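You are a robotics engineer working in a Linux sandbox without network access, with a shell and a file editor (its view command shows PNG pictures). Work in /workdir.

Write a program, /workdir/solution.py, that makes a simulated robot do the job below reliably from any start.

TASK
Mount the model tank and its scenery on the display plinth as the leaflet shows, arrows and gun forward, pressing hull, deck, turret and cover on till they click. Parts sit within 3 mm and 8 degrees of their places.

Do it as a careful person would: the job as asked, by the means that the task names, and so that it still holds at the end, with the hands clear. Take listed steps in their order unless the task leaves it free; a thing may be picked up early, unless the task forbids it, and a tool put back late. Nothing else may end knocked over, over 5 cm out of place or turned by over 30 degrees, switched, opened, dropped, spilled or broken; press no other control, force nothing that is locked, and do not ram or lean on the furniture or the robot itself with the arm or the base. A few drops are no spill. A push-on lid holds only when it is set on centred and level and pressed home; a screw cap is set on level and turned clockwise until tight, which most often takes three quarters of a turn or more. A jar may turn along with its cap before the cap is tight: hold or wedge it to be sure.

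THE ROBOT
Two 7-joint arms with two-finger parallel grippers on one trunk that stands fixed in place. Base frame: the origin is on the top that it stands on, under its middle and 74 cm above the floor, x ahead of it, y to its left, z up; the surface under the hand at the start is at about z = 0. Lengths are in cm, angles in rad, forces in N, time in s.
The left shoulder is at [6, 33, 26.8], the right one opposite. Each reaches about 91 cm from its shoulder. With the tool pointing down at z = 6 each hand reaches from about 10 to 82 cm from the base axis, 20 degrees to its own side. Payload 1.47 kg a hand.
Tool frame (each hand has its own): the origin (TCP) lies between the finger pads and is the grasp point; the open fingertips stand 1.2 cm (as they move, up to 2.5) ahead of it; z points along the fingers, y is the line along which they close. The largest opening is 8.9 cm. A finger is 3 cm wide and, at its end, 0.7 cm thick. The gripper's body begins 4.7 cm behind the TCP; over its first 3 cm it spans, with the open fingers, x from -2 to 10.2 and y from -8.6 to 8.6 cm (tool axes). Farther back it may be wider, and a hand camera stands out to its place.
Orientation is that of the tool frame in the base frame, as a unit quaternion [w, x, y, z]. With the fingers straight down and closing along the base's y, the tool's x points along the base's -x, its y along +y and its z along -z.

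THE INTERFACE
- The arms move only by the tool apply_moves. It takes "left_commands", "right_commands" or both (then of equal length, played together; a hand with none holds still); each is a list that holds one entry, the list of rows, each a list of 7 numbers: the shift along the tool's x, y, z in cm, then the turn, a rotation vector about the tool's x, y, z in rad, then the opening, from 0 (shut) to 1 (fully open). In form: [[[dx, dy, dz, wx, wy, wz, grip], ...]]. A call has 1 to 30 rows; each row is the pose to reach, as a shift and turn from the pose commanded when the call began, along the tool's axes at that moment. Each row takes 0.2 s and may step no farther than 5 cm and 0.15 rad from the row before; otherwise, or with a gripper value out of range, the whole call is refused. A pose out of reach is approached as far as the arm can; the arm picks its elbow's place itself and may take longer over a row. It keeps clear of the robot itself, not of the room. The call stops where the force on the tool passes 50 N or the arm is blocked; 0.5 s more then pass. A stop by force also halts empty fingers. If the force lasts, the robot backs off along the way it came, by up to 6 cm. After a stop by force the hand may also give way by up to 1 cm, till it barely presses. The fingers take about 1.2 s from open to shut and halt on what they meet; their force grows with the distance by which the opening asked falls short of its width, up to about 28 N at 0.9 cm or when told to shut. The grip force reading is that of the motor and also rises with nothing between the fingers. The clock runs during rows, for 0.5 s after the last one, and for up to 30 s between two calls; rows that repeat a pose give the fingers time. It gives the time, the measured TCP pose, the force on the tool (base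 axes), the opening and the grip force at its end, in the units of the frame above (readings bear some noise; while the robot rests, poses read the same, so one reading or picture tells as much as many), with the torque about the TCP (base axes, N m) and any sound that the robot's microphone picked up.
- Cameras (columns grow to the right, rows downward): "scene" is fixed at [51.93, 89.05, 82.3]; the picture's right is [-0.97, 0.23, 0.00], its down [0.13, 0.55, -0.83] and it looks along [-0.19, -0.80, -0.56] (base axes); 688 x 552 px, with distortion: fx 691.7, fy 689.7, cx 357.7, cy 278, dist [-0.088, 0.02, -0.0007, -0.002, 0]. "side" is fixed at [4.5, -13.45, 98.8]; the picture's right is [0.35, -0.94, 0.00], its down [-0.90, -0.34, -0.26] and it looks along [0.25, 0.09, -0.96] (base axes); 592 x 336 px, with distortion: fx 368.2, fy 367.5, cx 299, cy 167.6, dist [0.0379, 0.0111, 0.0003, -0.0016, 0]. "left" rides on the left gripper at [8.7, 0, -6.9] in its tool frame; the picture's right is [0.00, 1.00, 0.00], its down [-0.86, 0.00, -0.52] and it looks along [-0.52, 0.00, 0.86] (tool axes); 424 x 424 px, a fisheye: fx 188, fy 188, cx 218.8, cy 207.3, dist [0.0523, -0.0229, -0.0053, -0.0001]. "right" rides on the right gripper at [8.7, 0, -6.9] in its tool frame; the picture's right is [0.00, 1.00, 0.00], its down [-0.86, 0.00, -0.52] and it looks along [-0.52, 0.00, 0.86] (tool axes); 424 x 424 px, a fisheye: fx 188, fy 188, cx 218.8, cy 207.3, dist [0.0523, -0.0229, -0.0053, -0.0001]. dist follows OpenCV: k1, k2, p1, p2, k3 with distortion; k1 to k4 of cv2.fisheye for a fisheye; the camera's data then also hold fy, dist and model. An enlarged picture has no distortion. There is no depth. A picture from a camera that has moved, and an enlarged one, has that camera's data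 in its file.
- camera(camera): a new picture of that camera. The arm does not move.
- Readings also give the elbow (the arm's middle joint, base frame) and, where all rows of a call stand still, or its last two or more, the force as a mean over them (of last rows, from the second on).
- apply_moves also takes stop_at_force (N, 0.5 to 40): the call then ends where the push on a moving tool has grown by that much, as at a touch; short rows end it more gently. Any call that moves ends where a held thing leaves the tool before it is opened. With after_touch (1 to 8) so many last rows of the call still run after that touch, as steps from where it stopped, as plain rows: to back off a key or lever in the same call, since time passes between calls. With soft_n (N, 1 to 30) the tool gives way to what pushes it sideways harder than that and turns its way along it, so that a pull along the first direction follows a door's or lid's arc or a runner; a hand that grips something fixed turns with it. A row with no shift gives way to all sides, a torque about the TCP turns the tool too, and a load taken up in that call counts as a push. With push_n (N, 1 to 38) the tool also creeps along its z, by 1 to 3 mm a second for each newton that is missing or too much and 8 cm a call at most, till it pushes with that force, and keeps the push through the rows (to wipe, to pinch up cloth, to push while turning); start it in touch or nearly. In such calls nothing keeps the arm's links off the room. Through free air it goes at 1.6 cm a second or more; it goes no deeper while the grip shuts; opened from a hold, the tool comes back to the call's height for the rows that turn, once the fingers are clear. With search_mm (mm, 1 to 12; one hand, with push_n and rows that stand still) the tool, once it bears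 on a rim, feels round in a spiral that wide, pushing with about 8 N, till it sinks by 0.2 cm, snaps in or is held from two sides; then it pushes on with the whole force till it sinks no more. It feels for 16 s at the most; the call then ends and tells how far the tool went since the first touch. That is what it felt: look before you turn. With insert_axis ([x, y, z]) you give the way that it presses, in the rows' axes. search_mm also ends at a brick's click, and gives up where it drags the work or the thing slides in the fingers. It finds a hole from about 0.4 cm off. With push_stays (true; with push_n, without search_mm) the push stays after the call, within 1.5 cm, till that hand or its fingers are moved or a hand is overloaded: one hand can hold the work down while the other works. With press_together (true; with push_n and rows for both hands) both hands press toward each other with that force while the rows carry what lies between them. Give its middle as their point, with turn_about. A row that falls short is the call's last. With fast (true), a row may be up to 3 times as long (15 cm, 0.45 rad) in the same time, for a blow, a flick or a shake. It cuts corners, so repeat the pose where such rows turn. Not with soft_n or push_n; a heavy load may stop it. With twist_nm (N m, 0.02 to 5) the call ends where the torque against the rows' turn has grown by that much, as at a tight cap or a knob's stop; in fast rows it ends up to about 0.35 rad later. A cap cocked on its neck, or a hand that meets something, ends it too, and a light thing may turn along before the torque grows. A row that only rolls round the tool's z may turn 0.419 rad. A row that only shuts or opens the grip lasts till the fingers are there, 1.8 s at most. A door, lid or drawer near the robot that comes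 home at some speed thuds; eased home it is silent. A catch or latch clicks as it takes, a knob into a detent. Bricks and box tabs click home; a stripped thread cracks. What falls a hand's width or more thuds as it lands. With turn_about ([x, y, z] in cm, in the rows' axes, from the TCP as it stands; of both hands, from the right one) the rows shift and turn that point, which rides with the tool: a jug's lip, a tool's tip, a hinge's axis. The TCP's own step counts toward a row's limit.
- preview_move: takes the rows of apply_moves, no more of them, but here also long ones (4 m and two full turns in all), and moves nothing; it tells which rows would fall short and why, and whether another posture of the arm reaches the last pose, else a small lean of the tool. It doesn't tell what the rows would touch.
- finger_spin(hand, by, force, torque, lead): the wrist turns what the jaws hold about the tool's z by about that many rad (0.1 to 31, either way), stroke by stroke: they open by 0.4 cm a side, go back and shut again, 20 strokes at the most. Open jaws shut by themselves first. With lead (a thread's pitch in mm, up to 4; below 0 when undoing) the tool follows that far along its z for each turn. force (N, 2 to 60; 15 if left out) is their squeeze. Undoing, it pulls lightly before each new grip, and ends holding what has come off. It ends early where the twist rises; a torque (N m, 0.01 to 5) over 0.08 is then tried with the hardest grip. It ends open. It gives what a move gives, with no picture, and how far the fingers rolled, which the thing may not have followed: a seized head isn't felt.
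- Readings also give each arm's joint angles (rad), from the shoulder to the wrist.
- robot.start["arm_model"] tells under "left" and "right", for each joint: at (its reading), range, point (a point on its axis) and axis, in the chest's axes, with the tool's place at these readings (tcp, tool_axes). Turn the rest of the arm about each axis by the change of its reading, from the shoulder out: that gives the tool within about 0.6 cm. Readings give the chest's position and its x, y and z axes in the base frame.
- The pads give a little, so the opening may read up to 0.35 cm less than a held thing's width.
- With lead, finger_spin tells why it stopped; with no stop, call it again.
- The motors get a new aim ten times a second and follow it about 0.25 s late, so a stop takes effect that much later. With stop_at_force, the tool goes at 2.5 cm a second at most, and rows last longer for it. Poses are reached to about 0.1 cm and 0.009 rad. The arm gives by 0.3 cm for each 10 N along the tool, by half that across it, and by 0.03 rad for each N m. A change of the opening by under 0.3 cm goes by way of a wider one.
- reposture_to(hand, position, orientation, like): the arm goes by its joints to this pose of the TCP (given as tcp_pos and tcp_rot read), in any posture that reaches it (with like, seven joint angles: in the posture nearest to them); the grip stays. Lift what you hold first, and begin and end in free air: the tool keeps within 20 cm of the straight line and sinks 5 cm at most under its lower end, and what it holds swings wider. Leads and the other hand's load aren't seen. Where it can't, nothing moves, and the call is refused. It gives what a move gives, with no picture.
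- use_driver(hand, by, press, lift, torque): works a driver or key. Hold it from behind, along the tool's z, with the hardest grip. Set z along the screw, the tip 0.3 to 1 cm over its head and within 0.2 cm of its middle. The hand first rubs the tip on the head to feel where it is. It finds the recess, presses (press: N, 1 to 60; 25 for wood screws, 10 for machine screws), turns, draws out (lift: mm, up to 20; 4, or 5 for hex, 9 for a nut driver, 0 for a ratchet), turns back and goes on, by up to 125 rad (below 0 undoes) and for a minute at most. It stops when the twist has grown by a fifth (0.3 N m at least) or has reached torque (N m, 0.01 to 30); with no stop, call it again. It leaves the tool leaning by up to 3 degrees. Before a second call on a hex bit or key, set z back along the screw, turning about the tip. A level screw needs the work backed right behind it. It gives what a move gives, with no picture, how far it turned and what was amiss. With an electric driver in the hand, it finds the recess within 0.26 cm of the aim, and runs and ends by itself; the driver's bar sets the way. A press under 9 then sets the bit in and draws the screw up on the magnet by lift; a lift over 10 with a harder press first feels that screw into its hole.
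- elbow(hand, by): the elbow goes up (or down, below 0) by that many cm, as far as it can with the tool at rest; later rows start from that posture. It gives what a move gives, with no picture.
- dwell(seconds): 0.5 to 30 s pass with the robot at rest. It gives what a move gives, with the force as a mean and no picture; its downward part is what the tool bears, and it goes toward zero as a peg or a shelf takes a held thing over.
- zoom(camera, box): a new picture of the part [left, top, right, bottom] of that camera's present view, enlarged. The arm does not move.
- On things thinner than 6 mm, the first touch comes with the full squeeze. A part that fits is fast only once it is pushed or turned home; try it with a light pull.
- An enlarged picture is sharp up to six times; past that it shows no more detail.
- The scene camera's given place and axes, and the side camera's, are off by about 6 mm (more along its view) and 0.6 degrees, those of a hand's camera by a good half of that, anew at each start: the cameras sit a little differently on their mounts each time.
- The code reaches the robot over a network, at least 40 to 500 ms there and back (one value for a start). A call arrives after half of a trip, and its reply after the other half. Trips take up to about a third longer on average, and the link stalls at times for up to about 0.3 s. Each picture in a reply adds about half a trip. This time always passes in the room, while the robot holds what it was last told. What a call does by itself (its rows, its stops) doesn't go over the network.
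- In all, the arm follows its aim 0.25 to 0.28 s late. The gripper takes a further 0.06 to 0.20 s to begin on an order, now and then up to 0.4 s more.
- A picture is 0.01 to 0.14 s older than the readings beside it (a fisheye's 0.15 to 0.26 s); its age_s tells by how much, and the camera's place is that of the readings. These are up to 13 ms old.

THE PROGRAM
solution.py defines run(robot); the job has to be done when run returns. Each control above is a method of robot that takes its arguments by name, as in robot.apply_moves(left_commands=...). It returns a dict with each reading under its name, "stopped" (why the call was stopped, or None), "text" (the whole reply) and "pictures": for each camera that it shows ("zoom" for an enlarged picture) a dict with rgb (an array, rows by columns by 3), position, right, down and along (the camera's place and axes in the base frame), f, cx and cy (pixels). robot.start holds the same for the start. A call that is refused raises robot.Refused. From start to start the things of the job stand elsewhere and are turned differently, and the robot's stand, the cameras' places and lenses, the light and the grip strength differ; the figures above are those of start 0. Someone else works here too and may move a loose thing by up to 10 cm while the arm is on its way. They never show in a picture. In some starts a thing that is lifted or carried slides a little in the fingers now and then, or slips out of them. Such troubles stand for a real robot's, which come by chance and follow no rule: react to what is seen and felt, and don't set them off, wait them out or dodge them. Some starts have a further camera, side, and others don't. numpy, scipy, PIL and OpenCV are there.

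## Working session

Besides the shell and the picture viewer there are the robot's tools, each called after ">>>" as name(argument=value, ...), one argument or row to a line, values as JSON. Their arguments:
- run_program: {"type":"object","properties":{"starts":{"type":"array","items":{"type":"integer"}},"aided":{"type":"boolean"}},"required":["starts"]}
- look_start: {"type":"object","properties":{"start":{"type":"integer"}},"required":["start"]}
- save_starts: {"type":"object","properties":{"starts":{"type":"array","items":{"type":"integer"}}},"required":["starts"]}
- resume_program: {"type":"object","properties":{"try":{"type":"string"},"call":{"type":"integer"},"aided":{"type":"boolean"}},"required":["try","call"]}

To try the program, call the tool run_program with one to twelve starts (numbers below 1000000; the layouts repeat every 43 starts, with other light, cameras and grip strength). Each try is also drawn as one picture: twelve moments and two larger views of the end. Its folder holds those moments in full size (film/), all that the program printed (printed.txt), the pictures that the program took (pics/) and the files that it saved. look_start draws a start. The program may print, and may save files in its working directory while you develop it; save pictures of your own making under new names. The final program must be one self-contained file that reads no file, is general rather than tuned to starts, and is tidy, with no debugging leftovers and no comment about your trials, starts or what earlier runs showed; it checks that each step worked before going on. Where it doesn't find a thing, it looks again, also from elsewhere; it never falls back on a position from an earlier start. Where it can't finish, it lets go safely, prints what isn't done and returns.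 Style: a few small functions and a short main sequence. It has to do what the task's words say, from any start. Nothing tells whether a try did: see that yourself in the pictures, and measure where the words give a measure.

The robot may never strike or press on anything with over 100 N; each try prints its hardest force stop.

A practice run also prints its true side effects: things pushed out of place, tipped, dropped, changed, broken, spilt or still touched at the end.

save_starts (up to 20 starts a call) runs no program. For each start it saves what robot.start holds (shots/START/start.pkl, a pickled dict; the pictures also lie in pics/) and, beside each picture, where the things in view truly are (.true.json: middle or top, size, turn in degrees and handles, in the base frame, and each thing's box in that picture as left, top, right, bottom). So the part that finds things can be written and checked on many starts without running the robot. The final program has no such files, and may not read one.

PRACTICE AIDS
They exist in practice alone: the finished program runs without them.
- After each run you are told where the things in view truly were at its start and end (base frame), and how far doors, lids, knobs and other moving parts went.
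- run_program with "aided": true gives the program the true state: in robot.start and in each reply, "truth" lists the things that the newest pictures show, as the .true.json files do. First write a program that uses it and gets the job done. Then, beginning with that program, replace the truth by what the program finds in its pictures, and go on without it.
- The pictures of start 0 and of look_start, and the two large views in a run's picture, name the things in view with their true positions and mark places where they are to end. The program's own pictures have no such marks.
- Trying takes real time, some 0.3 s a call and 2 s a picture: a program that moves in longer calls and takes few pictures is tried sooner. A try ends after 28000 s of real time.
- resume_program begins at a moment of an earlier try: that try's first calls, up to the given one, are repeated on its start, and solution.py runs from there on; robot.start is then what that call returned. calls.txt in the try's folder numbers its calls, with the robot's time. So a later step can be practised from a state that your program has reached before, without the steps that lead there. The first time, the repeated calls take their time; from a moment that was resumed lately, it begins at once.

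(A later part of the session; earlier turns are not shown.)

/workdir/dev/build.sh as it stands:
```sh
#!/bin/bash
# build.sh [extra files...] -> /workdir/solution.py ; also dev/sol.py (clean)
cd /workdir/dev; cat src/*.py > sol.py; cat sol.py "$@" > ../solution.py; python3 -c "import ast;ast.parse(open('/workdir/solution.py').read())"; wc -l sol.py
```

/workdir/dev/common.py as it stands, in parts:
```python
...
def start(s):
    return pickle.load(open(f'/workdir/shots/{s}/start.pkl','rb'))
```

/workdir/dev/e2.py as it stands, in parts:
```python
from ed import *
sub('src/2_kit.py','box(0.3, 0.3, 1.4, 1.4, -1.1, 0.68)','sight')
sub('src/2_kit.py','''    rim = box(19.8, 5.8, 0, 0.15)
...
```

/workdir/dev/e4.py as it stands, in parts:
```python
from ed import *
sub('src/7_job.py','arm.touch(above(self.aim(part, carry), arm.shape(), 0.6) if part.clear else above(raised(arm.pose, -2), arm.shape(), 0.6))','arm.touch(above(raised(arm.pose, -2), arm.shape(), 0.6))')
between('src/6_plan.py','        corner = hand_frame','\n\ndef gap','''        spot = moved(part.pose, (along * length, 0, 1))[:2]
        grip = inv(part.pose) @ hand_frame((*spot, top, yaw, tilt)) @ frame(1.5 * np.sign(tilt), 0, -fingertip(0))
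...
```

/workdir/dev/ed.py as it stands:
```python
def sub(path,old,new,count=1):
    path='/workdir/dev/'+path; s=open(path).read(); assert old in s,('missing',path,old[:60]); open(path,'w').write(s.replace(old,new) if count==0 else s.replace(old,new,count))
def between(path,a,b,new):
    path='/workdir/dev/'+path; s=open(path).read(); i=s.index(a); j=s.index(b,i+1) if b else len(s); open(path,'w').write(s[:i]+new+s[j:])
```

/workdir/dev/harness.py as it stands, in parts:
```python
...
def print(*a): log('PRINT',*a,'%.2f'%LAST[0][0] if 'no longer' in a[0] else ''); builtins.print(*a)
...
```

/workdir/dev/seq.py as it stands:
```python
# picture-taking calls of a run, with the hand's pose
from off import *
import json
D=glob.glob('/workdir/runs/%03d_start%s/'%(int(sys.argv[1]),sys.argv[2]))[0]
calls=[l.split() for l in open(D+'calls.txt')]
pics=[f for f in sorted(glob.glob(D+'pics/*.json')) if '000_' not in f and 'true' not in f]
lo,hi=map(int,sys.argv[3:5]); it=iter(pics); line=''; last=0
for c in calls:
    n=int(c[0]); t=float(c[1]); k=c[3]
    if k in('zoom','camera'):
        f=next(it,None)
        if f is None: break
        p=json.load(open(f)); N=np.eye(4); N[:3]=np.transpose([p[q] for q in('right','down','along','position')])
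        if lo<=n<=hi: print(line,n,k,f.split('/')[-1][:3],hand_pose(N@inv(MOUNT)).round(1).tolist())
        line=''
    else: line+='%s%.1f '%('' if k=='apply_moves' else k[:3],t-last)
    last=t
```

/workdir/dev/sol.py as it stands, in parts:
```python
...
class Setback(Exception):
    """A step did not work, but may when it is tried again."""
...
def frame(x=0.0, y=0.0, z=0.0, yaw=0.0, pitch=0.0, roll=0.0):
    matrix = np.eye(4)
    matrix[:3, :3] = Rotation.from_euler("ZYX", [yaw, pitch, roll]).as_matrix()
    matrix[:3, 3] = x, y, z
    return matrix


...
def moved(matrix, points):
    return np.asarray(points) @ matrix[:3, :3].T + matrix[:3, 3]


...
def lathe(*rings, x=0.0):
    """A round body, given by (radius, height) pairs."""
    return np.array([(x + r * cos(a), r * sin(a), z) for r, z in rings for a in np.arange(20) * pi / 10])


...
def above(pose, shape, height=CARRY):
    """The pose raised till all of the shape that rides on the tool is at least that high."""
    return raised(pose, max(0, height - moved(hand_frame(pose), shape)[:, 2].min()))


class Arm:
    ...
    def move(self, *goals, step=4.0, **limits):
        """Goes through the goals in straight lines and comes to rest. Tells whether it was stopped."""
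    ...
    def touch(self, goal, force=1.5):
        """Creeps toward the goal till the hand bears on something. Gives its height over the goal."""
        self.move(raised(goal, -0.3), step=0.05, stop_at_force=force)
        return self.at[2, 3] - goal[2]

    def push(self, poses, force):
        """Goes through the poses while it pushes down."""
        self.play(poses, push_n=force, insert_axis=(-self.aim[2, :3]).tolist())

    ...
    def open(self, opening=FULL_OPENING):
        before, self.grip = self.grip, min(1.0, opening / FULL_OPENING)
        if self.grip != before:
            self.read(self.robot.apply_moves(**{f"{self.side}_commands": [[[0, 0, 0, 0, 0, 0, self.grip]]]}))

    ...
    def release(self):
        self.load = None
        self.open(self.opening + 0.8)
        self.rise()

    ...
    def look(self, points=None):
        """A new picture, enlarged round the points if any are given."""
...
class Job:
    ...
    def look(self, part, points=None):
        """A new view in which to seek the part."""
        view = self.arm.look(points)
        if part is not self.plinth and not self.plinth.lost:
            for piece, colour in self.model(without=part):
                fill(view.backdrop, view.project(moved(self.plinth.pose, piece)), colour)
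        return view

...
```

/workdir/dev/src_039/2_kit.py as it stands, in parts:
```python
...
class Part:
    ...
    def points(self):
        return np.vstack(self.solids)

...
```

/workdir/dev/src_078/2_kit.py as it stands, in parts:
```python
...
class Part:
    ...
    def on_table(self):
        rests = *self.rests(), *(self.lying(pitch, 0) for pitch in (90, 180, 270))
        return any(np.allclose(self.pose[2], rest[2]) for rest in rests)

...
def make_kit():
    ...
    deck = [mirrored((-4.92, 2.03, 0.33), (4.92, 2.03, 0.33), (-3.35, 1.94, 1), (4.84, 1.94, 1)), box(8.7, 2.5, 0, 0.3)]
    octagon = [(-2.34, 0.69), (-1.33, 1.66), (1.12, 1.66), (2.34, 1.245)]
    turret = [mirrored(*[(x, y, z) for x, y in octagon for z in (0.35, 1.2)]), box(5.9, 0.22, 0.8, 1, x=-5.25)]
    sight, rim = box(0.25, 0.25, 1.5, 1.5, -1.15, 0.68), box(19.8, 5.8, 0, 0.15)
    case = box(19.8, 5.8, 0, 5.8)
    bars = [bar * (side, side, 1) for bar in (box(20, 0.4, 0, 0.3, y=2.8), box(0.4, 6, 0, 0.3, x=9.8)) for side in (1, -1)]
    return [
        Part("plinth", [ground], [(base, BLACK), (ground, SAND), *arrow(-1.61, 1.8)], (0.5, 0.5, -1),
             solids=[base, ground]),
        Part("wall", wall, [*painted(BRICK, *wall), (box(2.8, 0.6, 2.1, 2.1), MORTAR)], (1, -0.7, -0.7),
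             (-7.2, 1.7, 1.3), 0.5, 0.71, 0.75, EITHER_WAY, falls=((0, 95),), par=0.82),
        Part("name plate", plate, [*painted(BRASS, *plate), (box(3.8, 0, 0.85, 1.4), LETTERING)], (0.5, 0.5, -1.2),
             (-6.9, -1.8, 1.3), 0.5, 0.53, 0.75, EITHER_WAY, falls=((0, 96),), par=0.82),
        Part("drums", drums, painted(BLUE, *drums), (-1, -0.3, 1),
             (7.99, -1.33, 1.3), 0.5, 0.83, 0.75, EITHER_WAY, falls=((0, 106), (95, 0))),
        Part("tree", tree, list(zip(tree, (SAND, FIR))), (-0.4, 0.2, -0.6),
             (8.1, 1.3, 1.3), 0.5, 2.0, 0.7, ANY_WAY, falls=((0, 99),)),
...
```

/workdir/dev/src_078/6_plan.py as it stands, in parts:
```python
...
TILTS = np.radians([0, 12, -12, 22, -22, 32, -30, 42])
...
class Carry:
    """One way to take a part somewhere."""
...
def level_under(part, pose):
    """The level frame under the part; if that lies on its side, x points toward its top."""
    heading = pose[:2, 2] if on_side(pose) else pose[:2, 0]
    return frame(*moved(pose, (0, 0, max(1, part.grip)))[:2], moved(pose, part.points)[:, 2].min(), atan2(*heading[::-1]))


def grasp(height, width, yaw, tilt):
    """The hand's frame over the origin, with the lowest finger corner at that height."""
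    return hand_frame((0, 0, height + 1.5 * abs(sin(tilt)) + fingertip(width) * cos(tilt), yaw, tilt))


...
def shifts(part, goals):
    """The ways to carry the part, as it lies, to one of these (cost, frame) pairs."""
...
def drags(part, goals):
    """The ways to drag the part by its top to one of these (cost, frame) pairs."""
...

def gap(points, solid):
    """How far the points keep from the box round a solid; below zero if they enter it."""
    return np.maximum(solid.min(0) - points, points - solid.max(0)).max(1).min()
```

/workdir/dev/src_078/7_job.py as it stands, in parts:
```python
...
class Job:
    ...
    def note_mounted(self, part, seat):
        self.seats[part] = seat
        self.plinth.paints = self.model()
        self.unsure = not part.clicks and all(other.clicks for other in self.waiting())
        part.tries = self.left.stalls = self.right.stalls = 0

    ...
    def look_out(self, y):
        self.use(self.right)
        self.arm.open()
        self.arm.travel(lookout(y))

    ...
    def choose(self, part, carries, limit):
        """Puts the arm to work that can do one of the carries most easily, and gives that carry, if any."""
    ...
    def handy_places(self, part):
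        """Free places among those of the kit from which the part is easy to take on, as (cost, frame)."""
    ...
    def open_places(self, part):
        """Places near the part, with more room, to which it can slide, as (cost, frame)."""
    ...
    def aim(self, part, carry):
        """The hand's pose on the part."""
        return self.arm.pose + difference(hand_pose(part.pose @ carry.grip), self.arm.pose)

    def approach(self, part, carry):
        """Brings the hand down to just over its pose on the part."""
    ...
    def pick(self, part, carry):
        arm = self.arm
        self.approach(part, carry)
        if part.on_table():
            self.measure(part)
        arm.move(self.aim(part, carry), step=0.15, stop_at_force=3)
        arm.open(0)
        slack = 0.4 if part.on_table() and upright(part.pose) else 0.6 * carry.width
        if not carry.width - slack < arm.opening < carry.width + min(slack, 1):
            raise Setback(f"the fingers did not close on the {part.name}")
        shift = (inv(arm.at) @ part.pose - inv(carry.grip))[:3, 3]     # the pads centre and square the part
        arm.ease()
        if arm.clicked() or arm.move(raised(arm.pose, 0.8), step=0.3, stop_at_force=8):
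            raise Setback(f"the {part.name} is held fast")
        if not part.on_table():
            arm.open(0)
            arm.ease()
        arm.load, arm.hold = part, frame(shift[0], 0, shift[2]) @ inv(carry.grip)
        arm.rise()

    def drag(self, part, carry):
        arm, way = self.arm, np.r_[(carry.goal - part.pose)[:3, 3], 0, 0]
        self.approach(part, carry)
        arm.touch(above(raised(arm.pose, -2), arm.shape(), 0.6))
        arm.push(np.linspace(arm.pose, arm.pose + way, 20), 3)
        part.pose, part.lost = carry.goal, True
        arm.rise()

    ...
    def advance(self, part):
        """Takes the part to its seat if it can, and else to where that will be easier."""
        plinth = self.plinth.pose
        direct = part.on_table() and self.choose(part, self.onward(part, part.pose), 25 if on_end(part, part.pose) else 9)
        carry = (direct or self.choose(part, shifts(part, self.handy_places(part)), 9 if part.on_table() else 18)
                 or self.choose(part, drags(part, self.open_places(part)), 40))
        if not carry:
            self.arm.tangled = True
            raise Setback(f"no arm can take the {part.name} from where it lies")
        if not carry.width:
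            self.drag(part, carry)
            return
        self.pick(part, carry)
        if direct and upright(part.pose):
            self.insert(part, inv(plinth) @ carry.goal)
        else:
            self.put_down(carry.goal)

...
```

View /workdir/dev/t.png

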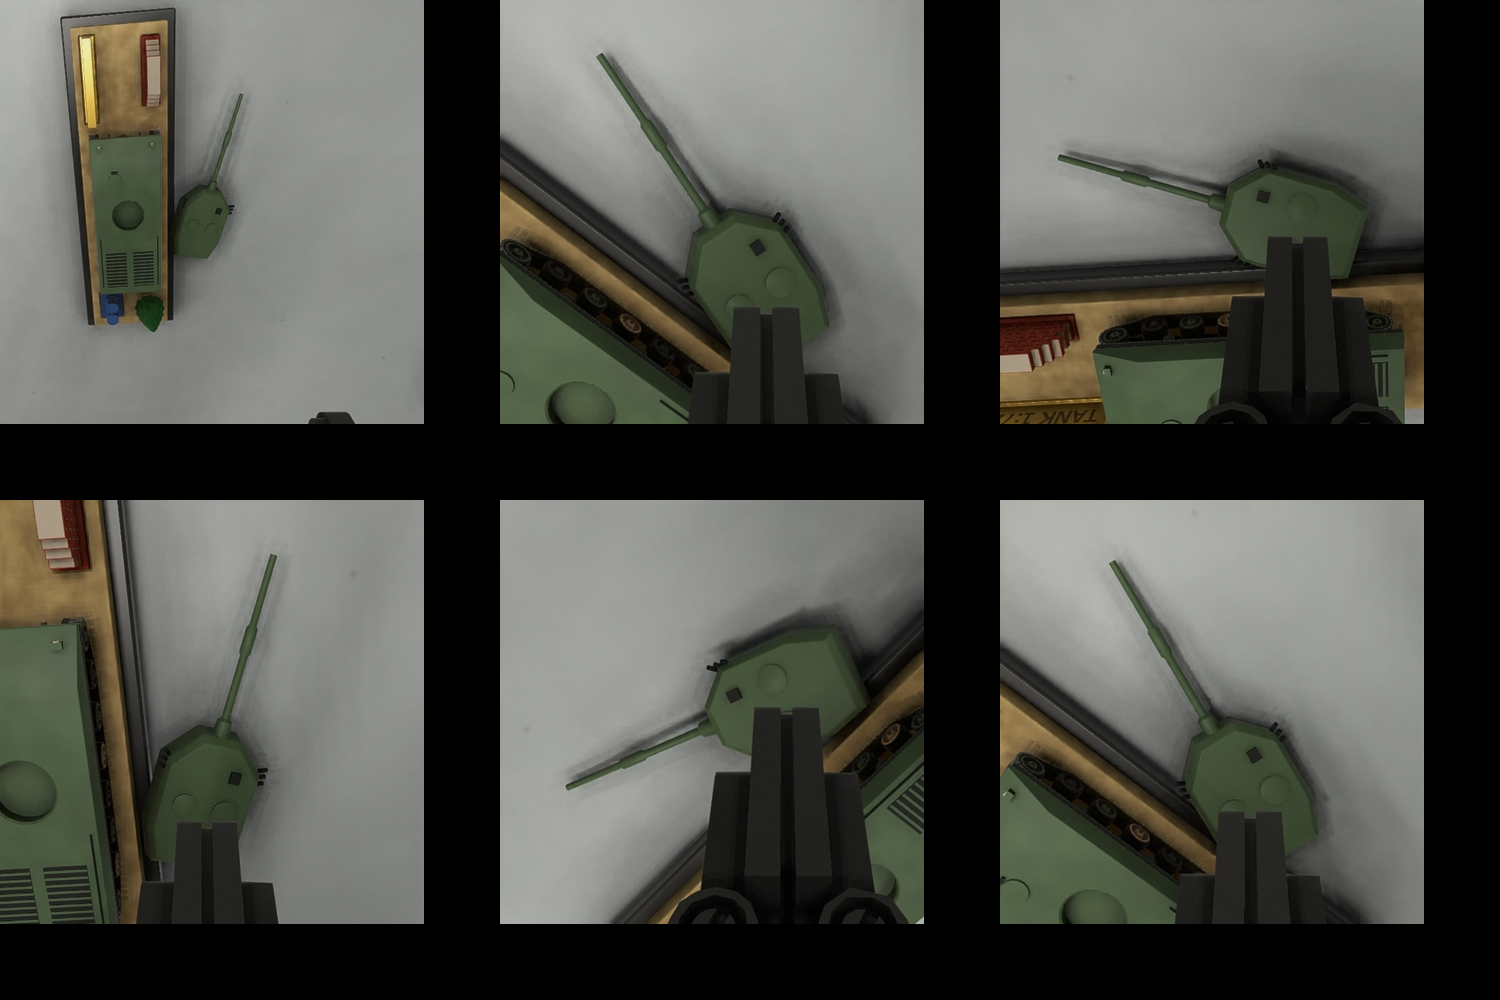

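```bash
cd /workdir/dev; cat > t3.py <<'E'


def run(robot):
    def show(tag, o):
        print(tag, {k[6:]: o[k] for k in o if k.startswith('right_') and k[6:] in ('tcp_pos', 'force', 'width')}, o.get('stopped'), [l for l in o.get('text','').split('\n') if 'push' in l or 'crept' in l][:2],
              [(t['centre'], t['yaw'], t['tilt']) for t in o.get('truth') or [] if t['name'] == 'model turret'])
    show('start', robot.start)
E
./build.sh t3.py
```

```text
1311 sol.py
```

>>> resume_program(
  try="078_start1079",
  call=379,
  aided=true,
)

```text
start 1079: the program ran to its end; ended at 753 s after 0 calls; force stops 0; side effects: none; picture: runs/079_start1079/film.png
truly, at the start (base frame, cm): display plinth middle [28.6, -8.7, 1.2], turned -86.0 degrees; miniature brick wall middle [25.2, 6.1, 1.2], turned -27.0 degrees; name plate middle [38.8, -9.0, 1.0], turned -17.0 degrees; miniature fir tree middle [20.9, -13.0, 2.1], turned 27.0 degrees; miniature oil drums middle [37.9, 1.6, 0.9], turned 146.0 degrees; tracked lower hull middle [19.3, -23.6, 0.9], turned 176.0 degrees; model deck middle [32.6, -26.7, 0.5], turned 171.0 degrees; model turret middle [46.2, -12.5, 0.7], turned 91.0 degrees; clear display cover middle [43.1, 19.9, 2.9], turned 5.0 degrees; toy tank carton middle [67.0, 29.1, 15.0], turned -92.0 degrees; display case leaflet middle [64.4, -6.5, 13.3], turned -90.0 degrees; toy tank carton middle [67.0, 29.5, 5.0], turned -89.0 degrees; commander figure middle [45.0, 46.0, 1.7], turned -90.0 degrees; turret roof middle [36.6, 45.1, 0.8], turned -84.0 degrees
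truly, at the end (base frame, cm): display plinth middle [28.8, -8.7, 1.2], turned -86.0 degrees; miniature brick wall middle [30.0, -1.4, 2.5], turned -86.0 degrees; name plate middle [26.5, -1.9, 2.3], turned 94.0 degrees; miniature fir tree middle [30.7, -16.6, 3.4], turned -30.0 degrees; miniature oil drums middle [28.1, -16.8, 2.2], turned -86.0 degrees; tracked lower hull middle [28.9, -9.5, 2.7], turned -86.0 degrees; model deck middle [28.9, -9.5, 3.8], turned -86.0 degrees; model turret middle [34.6, -7.9, 0.7], turned -105.0 degrees; clear display cover middle [43.1, 19.9, 2.9], turned 5.0 degrees; display case leaflet middle [64.4, -6.5, 13.3], turned -90.0 degrees; toy tank carton middle [67.0, 29.1, 15.0], turned -92.0 degrees; commander figure middle [45.0, 46.0, 1.7], turned -90.0 degrees
start {'tcp_pos': [38.86, -5.85, 2.68], 'force': [-3.1, -2.2, 5.7], 'width': 0.0} None [] [([34.6, -7.9, 0.7], -105.0, 14)]
```

```bash
cd /workdir/dev; cat > t3.py <<'E'


def run(robot):
    def show(tag, o):
        print(tag, {k[6:]: o[k] for k in o if k.startswith('right_') and k[6:] in ('tcp_pos', 'force')}, o.get('stopped'),
              [(t['centre'], t['yaw'], t['tilt']) for t in o.get('truth') or [] if t['name'] == 'model turret'])
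    show('start', robot.start)
    robot.start["pictures"] = {s: robot.camera(camera=s)["pictures"][s] for s in ("left", "right")}
    arm = Arm(robot, 'right'); arm.grip = 0.0
    print(arm.pose.round(2))
    _read = arm.read
    def read(o): show('', o); _read(o)
    arm.read = read
    arm.look(lathe((5,0),(5,2))+(34,-9,0))
    way = np.r_[(38.86, -5.85) - arm.pose[:2], 0, 0, 0]
    for i in range(7):
        arm.push(np.linspace(arm.pose, arm.pose + way/12, 3), 3)
    arm.look(lathe((5,0),(5,2))+(34,-9,0))
E
./build.sh t3.py
```

```text
1311 sol.py
```

>>> resume_program(
  try="078_start1079",
  call=378,
  aided=true,
)

```text
start 1079: the program ran to its end; ended at 758 s after 11 calls; force stops 0; side effects: none; picture: runs/080_start1079/film.png
truly, at the start (base frame, cm): display plinth middle [28.6, -8.7, 1.2], turned -86.0 degrees; miniature brick wall middle [25.2, 6.1, 1.2], turned -27.0 degrees; name plate middle [38.8, -9.0, 1.0], turned -17.0 degrees; miniature fir tree middle [20.9, -13.0, 2.1], turned 27.0 degrees; miniature oil drums middle [37.9, 1.6, 0.9], turned 146.0 degrees; tracked lower hull middle [19.3, -23.6, 0.9], turned 176.0 degrees; model deck middle [32.6, -26.7, 0.5], turned 171.0 degrees; model turret middle [46.2, -12.5, 0.7], turned 91.0 degrees; clear display cover middle [43.1, 19.9, 2.9], turned 5.0 degrees; toy tank carton middle [67.0, 29.1, 15.0], turned -92.0 degrees; display case leaflet middle [64.4, -6.5, 13.3], turned -90.0 degrees; toy tank carton middle [67.0, 29.5, 5.0], turned -89.0 degrees; commander figure middle [45.0, 46.0, 1.7], turned -90.0 degrees; turret roof middle [36.6, 45.1, 0.8], turned -84.0 degrees
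truly, at the end (base frame, cm): display plinth middle [28.8, -8.7, 1.2], turned -86.0 degrees; miniature brick wall middle [30.0, -1.4, 2.5], turned -86.0 degrees; name plate middle [26.5, -1.9, 2.3], turned 94.0 degrees; miniature fir tree middle [30.7, -16.6, 3.4], turned -30.0 degrees; miniature oil drums middle [28.1, -16.8, 2.2], turned -86.0 degrees; tracked lower hull middle [28.9, -9.5, 2.7], turned -86.0 degrees; model deck middle [28.9, -9.5, 3.8], turned -86.0 degrees; model turret middle [34.5, -8.0, 0.7], turned -105.0 degrees; clear display cover middle [43.1, 19.9, 2.9], turned 5.0 degrees; display case leaflet middle [64.4, -6.5, 13.3], turned -90.0 degrees; toy tank carton middle [67.0, 29.1, 15.0], turned -92.0 degrees; commander figure middle [45.0, 46.0, 1.7], turned -90.0 degrees
start {'tcp_pos': [34.66, -10.08, 4.39], 'force': [0.0, -0.3, 0.0]} stopped in row 8 (right hand): the force on the tool changed by as much as was asked; the commanded pose now lies on the row's line, as far along as the tool got [([34.4, -8.0, 0.7], -102.0, 14)]
[ 34.66 -10.08   4.39   0.72   0.2 ]
 {'tcp_pos': [34.98, -9.62, 4.3], 'force': [-0.2, 0.9, 2.0]} None [([34.5, -7.9, 0.6], -103.0, 15)]
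 {'tcp_pos': [35.34, -9.38, 4.18], 'force': [-0.1, -0.4, 1.6]} None [([34.6, -7.9, 0.7], -105.0, 15)]
 {'tcp_pos': [35.65, -9.02, 4.08], 'force': [-0.1, -1.3, 1.7]} None [([34.6, -7.9, 0.6], -106.0, 15)]
 {'tcp_pos': [36.04, -8.65, 3.97], 'force': [0.2, -0.4, -0.2]} None [([34.6, -7.9, 0.6], -106.0, 15)]
 {'tcp_pos': [36.36, -8.26, 3.81], 'force': [0.0, -0.2, -0.2]} None [([34.5, -8.0, 0.7], -105.0, 15)]
 {'tcp_pos': [36.78, -8.0, 3.43], 'force': [0.2, 0.3, -0.5]} None [([34.5, -8.0, 0.7], -105.0, 15)]
 {'tcp_pos': [37.08, -7.63, 3.05], 'force': [-0.4, 0.3, -0.3]} None [([34.5, -8.0, 0.7], -105.0, 15)]
```

```bash
cd /workdir/dev; python3 - <<'E'
import glob,re,numpy as np
for f in sorted(glob.glob('../runs/*/log.txt')):
    tag=''; out=[]
    for l in open(f):
        if '=====' in l: tag=l.split('=====')[1].split(' t ')[0].strip()
        if 'touch' in l and "'off'" in l: off=l.split("'off', ")[1].strip()
        if 'DRAGGED' in l:
            n=[float(x) for x in re.findall(r'-?\d+\.?\d*',l.split('DRAGGED')[1])]
            if len(n)>7: out.append('%s miss %.1f tilt %d %s'%(tag,np.hypot(n[0]-n[3],n[1]-n[4]),n[7],off[:22]))
    if out: print(f.split('/')[2],len(out),out[:3])
E
grep -n "def shifted" -A6 src/*.py
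```

```text
044_start13 1 ['hull miss 26.3 tilt -19 [4.9, 28.48, -1.8, -18']
045_start16 1 ['turret miss 96.9 tilt -22 [-24.34, 15.73, -3.9, ']
045_start30 1 ['deck miss 126.2 tilt -33 [18.35, 4.31, -3.27, -']
045_start9 2 ['turret miss 51.0 tilt -26 [27.28, -15.56, -3.9, ', 'turret miss 50.5 tilt -24 [27.13, -15.46, -3.9, ']
046_start27 1 ['deck miss 47.7 tilt -43 [-4.25, -5.74, -3.27, ']
046_start28 2 ['hull miss 107.2 tilt -27 [-14.7, -21.11, -1.8, ', 'turret miss 21.7 tilt -15 [6.33, -5.31, -3.9, -2']
046_start32 1 ['deck miss 61.1 tilt -16 [0.77, -6.0, -3.27, -3']
046_start33 1 ['deck miss 153.6 tilt -14 [-8.07, 5.83, -3.27, 5']
046_start34 4 ['turret miss 19.3 tilt -16 [-5.64, -5.98, -3.9, 2', 'tree miss 64.5 tilt 4 [-0.9, 2.78, -1.3, -10', 'tree miss 71.5 tilt 5 [-0.71, 3.97, -1.3, -8']
046_start36 2 ['hull miss 102.2 tilt -26 [-6.16, -28.73, -1.8, ', 'hull miss 98.6 tilt -20 [-7.03, -23.07, -1.8, ']
046_start40 1 ['hull miss 110.8 tilt -2 [-9.97, 19.46, -1.8, -']
047_start13 1 ['hull miss 1.4 tilt 0 [5.54, 28.21, -1.8, 17']
047_start28 2 ['hull miss 0.7 tilt 0 [-14.54, -20.96, -1.8,', 'turret miss 2.5 tilt 180 [3.89, -5.64, -3.9, -3']
047_start34 11 ['hull miss 1.0 tilt 0 [-14.91, -25.27, -1.8,', 'cover miss 5.2 tilt 90 [0.01, -15.67, -1.0, -', 'cover miss 9.1 tilt 81 [0.79, -16.27, -1.0, -']
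047_start70 1 ['hull miss 0.4 tilt 0 [-0.45, -12.43, -1.8, ']
047_start71 1 ['turret miss 3.5 tilt 180 [1.85, -6.02, -3.9, 2.']
047_start77 11 ['hull miss 1.6 tilt 0 [-19.1, -21.03, -1.8, ', 'cover miss 10.9 tilt 82 [1.85, -16.54, -1.0, -', 'cover miss 8.5 tilt 90 [-1.54, -24.35, -1.0, ']
047_start81 12 ['cover miss 8.8 tilt 90 [-34.2, -15.5, -1.0, -', 'cover miss 9.5 tilt 90 [-34.2, -14.8, -1.0, -', 'cover miss 9.6 tilt 90 [-34.2, -14.6, -1.0, -']
048_start8 2 ['cover miss 4.3 tilt 30 [-17.2, 2.22, 8.3, -37', 'cover miss 1.5 tilt 90 [-14.61, -5.72, -1.0, ']
051_start185 1 ['hull miss 1.2 tilt 0 [5.6, 28.19, -1.8, 178']
051_start208 1 ['hull miss 1.4 tilt 0 [-5.93, -29.0, -1.8, -']
055_start1003 1 ['wall miss 1.9 tilt 95 [0.34, 7.13, -1.3, -11']
055_start1011 10 ['tree miss 5.5 tilt 99 [-23.07, 6.63, -1.3, -', 'tree miss 5.4 tilt 99 [-22.76, 6.71, -1.3, -', 'tree miss 6.1 tilt 99 [-22.15, 6.76, -1.3, -']
077_start4 1 ['hull miss 1.1 tilt 0 [17.76, -14.46, -1.8, ']
src/3_vision.py:100:def shifted(pose, x, y, yaw):
src/3_vision.py-101-    """The pose slid over the table and turned on the spot."""
src/3_vision.py-102-    return frame(*(pose[:3, 3] + (x, y, 0)), yaw) @ frame(*-pose[:3, 3]) @ pose
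src/3_vision.py-103-
src/3_vision.py-104-
src/3_vision.py-105-def solve(errors, count, reach):
src/3_vision.py-106-    """The small amounts that do away with most of the errors; those that are far out count little."""
```

```bash
cd /workdir/dev; cat > e1.py <<'E'
from ed import *
J='src/7_job.py'
sub('src/2_kit.py','''             solids=[base, ground]),''','''             width=6.4, grip=0.15, solids=[base, ground]),''')
sub('src/6_plan.py','''def gap(points, solid):''','''def holds(plinth):
    """The ways to hold the plinth by its long sides."""
    return [Carry(frame(along) @ grasp(plinth.grip, plinth.width, yaw, tilt), plinth.width, plinth.pose, 6 * abs(tilt))
            for along, yaw, tilt in product(range(-8, 9, 4), (0, pi), TILTS)]


def gap(points, solid):''')
between(J,'''    def drag(self, part, carry):''','''        self.approach(part, carry)
        arm.touch(above(raised''','''    def make_room(self, part):
        """Slides the plinth away if the part lies against it. Tells whether it did."""
        plinth = self.plinth
        lie = inv(plinth.pose) @ part.pose
        middle, half = level_under(part, lie)[:2, 3], plinth.points.max(0)[:2]
        away = np.clip(middle, -half, half) - middle
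        carry = away.any() and gap(moved(lie, part.spots), plinth.points) < 1 and self.choose(plinth, holds(plinth), 9)
        if carry:
            self.approach(plinth, carry)
            self.arm.move(self.aim(plinth, carry), step=0.15, stop_at_force=3)
            self.arm.open(plinth.width - 0.5)
            plinth.pose, plinth.lost, part.lost = plinth.pose @ frame(*3 * away / norm(away)), True, True
            self.arm.move(self.aim(plinth, carry), step=0.3, stop_at_force=8)
            self.arm.release()
        return bool(carry)

    def drag(self, part):
        """Drags the part by its top to where there is more room."""
        carry = self.choose(part, drags(part, self.open_places(part)), 40)
        if not carry:
            self.arm.tangled = True
            raise Setback(f"no arm can take the {part.name} from where it lies")
        arm, way = self.arm, np.r_[(carry.goal - part.pose)[:3, 3], 0, 0]
''')
between(J,'''        carry = (direct or self.choose(part, shifts''','''        self.pick(part, carry)
        if direct''','''        carry = direct or self.choose(part, shifts(part, self.handy_places(part)), 9 if part.on_table() else 18)
        if not carry:
            if not (part.tries % 2 and self.make_room(part)):   # by turns, since a leaning part can't be dragged
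                self.drag(part)
            return
''')
E
cat ed.py; python3 e1.py; diff -r src_078 src
cat > res.py <<'E'


_survey = Job.survey
def survey(self):
    kit = self.kit
    for p in self.parts[:6]:
        self.note_mounted(p, frame(*p.seat))
    self.plinth.pose, self.plinth.known = frame(28.8, -8.7, 0, -1.5), True
    self.places += [np.array(p) for p in ((28.6,-8.7),(25.2,6.1),(38.8,-9),(20.9,-13),(37.9,1.6),(19.3,-23.6),(32.6,-26.7),(46.2,-10),(43.1,19.9))]
    for p in self.parts[:6]:
        p.known, p.lost, p.pose = True, False, self.plinth.pose @ frame(*p.seat)
    self.unsure = True
    h, c = self.parts[6:]
    h.known, h.lost, h.pose = True, True, frame(30, -9)
    c.known, c.lost, c.pose = True, True, frame(43.1, 19.9, 0, 0.09)
    h.tries = 2
    self.look_out(0)
Job.survey = survey
_run2 = run
def run(robot):
    robot.start.update(robot.apply_moves(right_commands=[[[0,0,0,0,0,0,1.0]]]))
    robot.start["pictures"] = {s: robot.camera(camera=s)["pictures"][s] for s in ("left", "right")}
    _run2(robot)
E
sed -i "s/^wrap_method(Job,'drag'.*/wrap_method(Job,'drag',lambda j,r,p:log('DRAGGED',brief(p.pose)[:3],tr(p.name)))\nwrap_method(Job,'make_room',lambda j,r,p:log('WARN make_room',r,tr('plinth'),tr(p.name)))/" harness.py
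./build.sh harness.py res.py
```

```text
def sub(path,old,new,count=1):
    path='/workdir/dev/'+path; s=open(path).read(); assert old in s,('missing',path,old[:60]); open(path,'w').write(s.replace(old,new) if count==0 else s.replace(old,new,count))
def between(path,a,b,new):
    path='/workdir/dev/'+path; s=open(path).read(); i=s.index(a); j=s.index(b,i+1) if b else len(s); open(path,'w').write(s[:i]+new+s[j:])
diff -r src_078/2_kit.py src/2_kit.py
89c89
<              solids=[base, ground]),
---
>              width=6.4, grip=0.15, solids=[base, ground]),
diff -r src_078/6_plan.py src/6_plan.py
107a108,113
> def holds(plinth):
>     """The ways to hold the plinth by its long sides."""
>     return [Carry(frame(along) @ grasp(plinth.grip, plinth.width, yaw, tilt), plinth.width, plinth.pose, 6 * abs(tilt))
>             for along, yaw, tilt in product(range(-8, 9, 4), (0, pi), TILTS)]
> 
> 
diff -r src_078/7_job.py src/7_job.py
325c325,346
<     def drag(self, part, carry):
---
>     def make_room(self, part):
>         """Slides the plinth away if the part lies against it. Tells whether it did."""
>         plinth = self.plinth
>         lie = inv(plinth.pose) @ part.pose
>         middle, half = level_under(part, lie)[:2, 3], plinth.points.max(0)[:2]
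>         away = np.clip(middle, -half, half) - middle
>         carry = away.any() and gap(moved(lie, part.spots), plinth.points) < 1 and self.choose(plinth, holds(plinth), 9)
>         if carry:
>             self.approach(plinth, carry)
>             self.arm.move(self.aim(plinth, carry), step=0.15, stop_at_force=3)
>             self.arm.open(plinth.width - 0.5)
>             plinth.pose, plinth.lost, part.lost = plinth.pose @ frame(*3 * away / norm(away)), True, True
>             self.arm.move(self.aim(plinth, carry), step=0.3, stop_at_force=8)
>             self.arm.release()
>         return bool(carry)
> 
>     def drag(self, part):
>         """Drags the part by its top to where there is more room."""
>         carry = self.choose(part, drags(part, self.open_places(part)), 40)
>         if not carry:
>             self.arm.tangled = True
>             raise Setback(f"no arm can take the {part.name} from where it lies")
412,413c433
<         carry = (direct or self.choose(part, shifts(part, self.handy_places(part)), 9 if part.on_table() else 18)
<                  or self.choose(part, drags(part, self.open_places(part)), 40))
---
>         carry = direct or self.choose(part, shifts(part, self.handy_places(part)), 9 if part.on_table() else 18)
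415,418c435,436
<             self.arm.tangled = True
<             raise Setback(f"no arm can take the {part.name} from where it lies")
<         if not carry.width:
<             self.drag(part, carry)
---
>             if not (part.tries % 2 and self.make_room(part)):   # by turns, since a leaning part can't be dragged
>                 self.drag(part)
1335 sol.py
```

>>> resume_program(
  try="078_start1079",
  call=356,
  aided=true,
)

```text
start 1079: the program ran to its end; ended at 948 s after 128 calls; force stops 0; side effects: none; picture: runs/081_start1079/film.png
truly, at the start (base frame, cm): display plinth middle [28.6, -8.7, 1.2], turned -86.0 degrees; miniature brick wall middle [25.2, 6.1, 1.2], turned -27.0 degrees; name plate middle [38.8, -9.0, 1.0], turned -17.0 degrees; miniature fir tree middle [20.9, -13.0, 2.1], turned 27.0 degrees; miniature oil drums middle [37.9, 1.6, 0.9], turned 146.0 degrees; tracked lower hull middle [19.3, -23.6, 0.9], turned 176.0 degrees; model deck middle [32.6, -26.7, 0.5], turned 171.0 degrees; model turret middle [46.2, -12.5, 0.7], turned 91.0 degrees; clear display cover middle [43.1, 19.9, 2.9], turned 5.0 degrees; toy tank carton middle [67.0, 29.1, 15.0], turned -92.0 degrees; display case leaflet middle [64.4, -6.5, 13.3], turned -90.0 degrees; toy tank carton middle [67.0, 29.5, 5.0], turned -89.0 degrees; commander figure middle [45.0, 46.0, 1.7], turned -90.0 degrees; turret roof middle [36.6, 45.1, 0.8], turned -84.0 degrees
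truly, at the end (base frame, cm): display plinth middle [25.8, -9.2, 1.2], turned -86.0 degrees; miniature brick wall middle [27.0, -1.9, 2.5], turned -86.0 degrees; name plate middle [23.5, -2.4, 2.3], turned 94.0 degrees; miniature fir tree middle [27.7, -17.2, 3.4], turned -30.0 degrees; miniature oil drums middle [25.1, -17.3, 2.2], turned -86.0 degrees; tracked lower hull middle [25.9, -10.0, 2.7], turned -86.0 degrees; model deck middle [25.9, -10.0, 3.8], turned -86.0 degrees; model turret middle [25.7, -6.9, 4.6], turned -86.0 degrees; clear display cover middle [25.8, -9.2, 3.9], turned -86.0 degrees; toy tank carton middle [67.0, 29.1, 15.0], turned -92.0 degrees; commander figure middle [45.0, 46.0, 1.7], turned -90.0 degrees
All parts are mounted.
```

```bash
cd /workdir/dev; cut -c1-220 ../runs/081_start1079/log.txt; cat ../runs/078_start1079/printed.txt; python3 seq.py 078 1079 270 345 | cut -c1-200
```

```text
[0] ===== wall t 0
[8] inspect plinth [29. -9.] 0.90  ('err', [0.26, 0.13, 0.0, 1.0])
[9] DONE wall ('off', [0.0, 0.01, 0.0, 0.0], 'tilt', 0)
[9] ===== turret t 724.5
[15] inspect turret [ 34. -11.] 0.92  ([34.17, -11.26, 0.0, -100.0], 'up', ([34.4, -8.0, 0.7], -102.0, 14, [-0.8, 2.2]))
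[17] measure plinth 0.88 fit moved 0.12 ('err', [0.58, 0.16, 0.0, 0.28])
[19] WARN in_seat name plate 0.25 ('off', [-0.04, -0.02, 0.0, 180.0], 'tilt', 0)
[23] measure plinth 0.92 fit moved 0.04 ('err', [0.42, 0.19, 0.0, 0.05])
[24] choose 9 None
[24] choose 9 None
[37] calibrated right [-0.125 -0.23  -0.537 -0.002 -0.001  0.   ] ('err', [0.0, 0.02, 0.0, -0.02])
[38] choose 9 ('right', [28.27, -0.72, 2.15, 1.64, 0.0], [28.45, -1.13, 2.15, 1.64, 0.0], np.float64(0.1))
[41] measure plinth 0.91 fit moved 0.06 ('err', [-0.06, 0.01, 0.0, 0.03])
[46] MOVED display plinth [28.8, -8.7, 1.2] -86.0 -> [25.8, -9.0, 1.2] -86.0 0
[48] WARN make_room True ([25.8, -9.0, 1.2], -86.0, 0, [0.0, 2.4]) ([34.3, -8.0, 0.7], -102.0, 0, [0.0, 1.5])
[55] inspect plinth [26. -9.] 0.93  ('err', [-0.04, 0.11, 0.0, 1.0])
[61] inspect turret [ 34. -11.] 0.92  ('err', [-0.1, 0.13, 0.0, 2.0])
[62] choose 9 ('right', [33.84, -10.77, 2.92, 1.4, 0.0], [25.96, -9.58, 6.82, 1.66, 0.0], np.float64(2.2))
[65] measure turret 0.95 fit moved 0.10 ('err', [-0.1, 0.03, 0.0, -0.28])
[68] measure turret 0.91 fit moved 0.03 ('err', [-0.08, 0.02, 0.0, -0.28])
[72] MOVED model turret [34.3, -8.0, 0.7] -102.0 -> [34.2, -8.0, 1.5] -102.0 0
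[73] picked w 3.45 13.7 2.83
[75] measure plinth 0.62 fit moved 0.11 ('err', [0.05, 0.04, 0.0, 0.25])
[78] MOVED model turret [25.6, -6.7, 5.8] -86.0 -> [25.6, -6.9, 4.9] -86.0 0
[78]    touch -0.33 [0.3, 2.0, -0.1] 0 ('off', [0.16, -0.05, 0.2, 0.0], 'tilt', 0)
[79] light grip 3.6
[80] MOVED model turret [25.6, -6.9, 4.9] -86.0 -> [25.7, -6.8, 4.6] -86.0 0
[80]    touch -0.01 [1.2, 0.3, 0.5] 1 ('off', [-0.03, 0.06, 0.0, 0.0], 'tilt', 0)
[84] DONE turret ('off', [-0.04, -0.04, 0.0, 0.0], 'tilt', 0)
[84] ===== cover t 874.5
[91] inspect cover [47. 18.] 0.82  ('err', [0.08, -0.11, 0.0, -0.0])
[92] choose 9 ('right', [43.19, 19.8, 5.12, -3.05, 0.0], [25.85, -9.04, 6.12, 1.64, 0.0], np.float64(0.4))
[95] measure cover 0.64 fit moved 0.01 ('err', [0.11, 0.09, 0.0, -0.23])
[98] measure cover 0.49 fit moved 0.06 ('err', [0.13, 0.04, 0.0, -0.4])
[100] MOVED clear display cover [43.1, 19.9, 2.9] 5.0 -> [43.1, 20.1, 2.9] 5.0 0
[102] MOVED clear display cover [43.1, 20.0, 2.9] 5.0 -> [43.3, 19.9, 3.6] 5.0 0
[103] picked w 5.8 21.5 5.18
[105] measure plinth 0.68 fit moved 0.07 ('err', [-0.02, 0.03, 0.0, 0.3])
[108] MOVED clear display cover [25.9, -9.1, 5.4] -86.0 -> [25.8, -9.1, 4.7] -86.0 0
[108]    touch 0.16 [0.4, 0.1, -0.6] 0 ('off', [-0.1, 0.01, 0.7, 0.0], 'tilt', 0)
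[109] light grip 2.7
[110] MOVED clear display cover [25.8, -9.1, 4.7] -86.0 -> [25.8, -9.2, 3.9] -86.0 0
[110]    touch -0.01 [-0.8, -1.1, -0.5] 1 ('off', [0.0, 0.0, 0.0, 0.0], 'tilt', 0)
[114] DONE cover ('off', [0.0, 0.0, 0.0, 0.0], 'tilt', 0)
[116] PRINT All parts are mounted. 
[116] END real 273 cpu 28 pics 38
Setback: the wall slipped out of the fingers.
Setback: the fingers met something on their way down to the wall.
Setback: the deck is held fast.
Setback: the right arm was stopped on its way.
Setback: the turret slipped out of the fingers.
Not mounted: turret, cover.
1.9 1.9 0.8 1.6 2.0 5.0  276 zoom 320 [28.7, -9.6, 10.7, 1.6, -0.2]
1.3 3.4 4.6 1.3 2.5 1.2 1.2 1.8 1.3 pre0.1 5.0  288 zoom 333 [32.8, -27.1, 9.5, -0.2, 0.0]
1.4 3.6  291 zoom 336 [32.4, -26.7, 3.5, -0.2, -0.0]
1.9 1.9 0.8 2.2 1.2 2.0 1.6 5.6  300 camera 345 [27.0, -39.6, 27.0, 1.6, -0.0]
3.0  302 zoom 347 [27.1, -43.0, 27.0, 1.6, -0.0]
3.8  304 zoom 349 [27.1, -18.8, 27.1, 1.6, -0.0]
3.5  306 zoom 352 [26.8, -19.5, 27.0, 1.6, -0.0]
 307 zoom 353 [26.8, -19.5, 27.0, 1.6, -0.0]
 308 zoom 354 [26.8, -19.5, 27.0, 1.6, -0.0]
 309 zoom 355 [26.8, -19.5, 27.0, 1.6, -0.0]
 310 zoom 356 [26.8, -19.5, 27.0, 1.6, -0.0]
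2.6  312 zoom 358 [26.8, -4.9, 26.8, 1.6, -0.0]
 313 zoom 359 [26.8, -4.9, 26.8, 1.6, -0.0]
1.5 pre0.1 4.7 6.8  318 zoom 364 [32.3, -26.8, 9.7, -0.2, -0.2]
1.4 3.6  321 zoom 367 [32.6, -26.6, 3.7, -0.2, -0.2]
1.9 1.4 1.3 1.6 2.0 5.0  328 zoom 375 [29.0, -9.6, 10.5, 1.6, -0.2]
1.5 2.6 4.8 1.3 2.3 4.6 1.5 1.0 1.6 1.0 pre0.1 6.6 1.4  342 zoom 389 [46.3, -10.0, 9.7, -1.6, -0.0]
1.4 3.5  345 zoom 393 [46.1, -9.7, 3.4, -1.5, -0.0]
```

```bash
cd /workdir/dev; cat > t3.py <<'E'


def run(robot):
    print({k: v for k, v in robot.start.items() if not k.startswith('left') and k not in ('pictures', 'arm_model', 'text', 'truth')})
    print([(t['centre'], t['yaw'], t['tilt']) for t in robot.start.get('truth') or [] if t['name'] == 'model deck'])
E
./build.sh t3.py; sed -n 290,300p ../runs/078_start1079/calls.txt
```

```text
1335 sol.py
290 588.7 s apply_moves
291 588.8 s zoom
292 590.7 s apply_moves
293 592.6 s apply_moves
294 593.4 s apply_moves
295 595.6 s apply_moves
296 596.8 s apply_moves
297 598.8 s apply_moves
298 600.4 s apply_moves
299 606.0 s apply_moves
300 606.1 s camera
```

>>> resume_program(
  try="078_start1079",
  call=295,
  aided=true,
)

```text
start 1079: the program ran to its end; ended at 596 s after 0 calls; force stops 0; side effects: none; picture: runs/082_start1079/film.png
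truly, at the start (base frame, cm): display plinth middle [28.6, -8.7, 1.2], turned -86.0 degrees; miniature brick wall middle [25.2, 6.1, 1.2], turned -27.0 degrees; name plate middle [38.8, -9.0, 1.0], turned -17.0 degrees; miniature fir tree middle [20.9, -13.0, 2.1], turned 27.0 degrees; miniature oil drums middle [37.9, 1.6, 0.9], turned 146.0 degrees; tracked lower hull middle [19.3, -23.6, 0.9], turned 176.0 degrees; model deck middle [32.6, -26.7, 0.5], turned 171.0 degrees; model turret middle [46.2, -12.5, 0.7], turned 91.0 degrees; clear display cover middle [43.1, 19.9, 2.9], turned 5.0 degrees; toy tank carton middle [67.0, 29.1, 15.0], turned -92.0 degrees; display case leaflet middle [64.4, -6.5, 13.3], turned -90.0 degrees; toy tank carton middle [67.0, 29.5, 5.0], turned -89.0 degrees; commander figure middle [45.0, 46.0, 1.7], turned -90.0 degrees; turret roof middle [36.6, 45.1, 0.8], turned -84.0 degrees
truly, at the end (base frame, cm): display plinth middle [28.8, -8.7, 1.2], turned -86.0 degrees; miniature brick wall middle [30.0, -1.5, 2.5], turned -86.0 degrees; name plate middle [26.5, -2.0, 2.3], turned 94.0 degrees; miniature fir tree middle [30.7, -16.7, 3.4], turned -30.0 degrees; miniature oil drums middle [28.1, -16.8, 2.2], turned -86.0 degrees; tracked lower hull middle [28.9, -9.6, 2.7], turned -86.0 degrees; model deck middle [32.5, -26.6, 0.5], turned 171.0 degrees; model turret middle [46.2, -12.5, 0.7], turned 91.0 degrees; clear display cover middle [43.1, 19.9, 2.9], turned 5.0 degrees; display case leaflet middle [64.4, -6.5, 13.3], turned -90.0 degrees; toy tank carton middle [67.0, 29.1, 15.0], turned -92.0 degrees; commander figure middle [45.0, 46.0, 1.7], turned -90.0 degrees
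{'stopped': 'stopped in row 5 (right hand): the held thing left the tool; the commanded pose is now the measured one', 'time_s': 595.6, 'right_tcp_pos': [32.47, -26.68, 3.67], 'right_tcp_rot': [0.002, 0.997, -0.077, 0.002], 'right_force': [0.1, 1.3, 0.2], 'right_mean force': [0.04, -0.14, 0.19], 'right_torque': [-0.02, 0.01, -0.01], 'right_width': 3.35, 'right_finger_force': 0.1, 'right_joint angles': [-0.077, -0.236, 0.37, 2.946, 0.197, 0.421, 0.258], 'right_elbow': [4.23, -31.0, 56.4], "right joints allow a turn about the tool's z of": [3.142, -4.189], 'chest position': [-0.01, -0.0, 26.8], 'chest axes': [[1.0, 0.0, 0.0], [0.0, 1.0, 0.0], [0.0, 0.0, 1.0]], 'stopped in row 5 (right hand)': 'the held thing left the tool; the commanded pose is now the measured one'}
[([32.5, -26.6, 0.5], 171.0, 0)]
```

```bash
cd /workdir/dev; sed -i 's/the {part.name} is held fast/the {part.name} did not come up with the hand/' src/7_job.py; cat > mode2.py <<'E'

LAY=[0]; DROPS=[0]; KS=[5,6,6,7]
VICTIMS=lambda r: r.sample(['wall','name plate','drums','tree'],1)+r.sample(['hull','deck','turret'],2)
E
./build.sh harness.py mode2.py drop.py
```

```text
1335 sol.py
```

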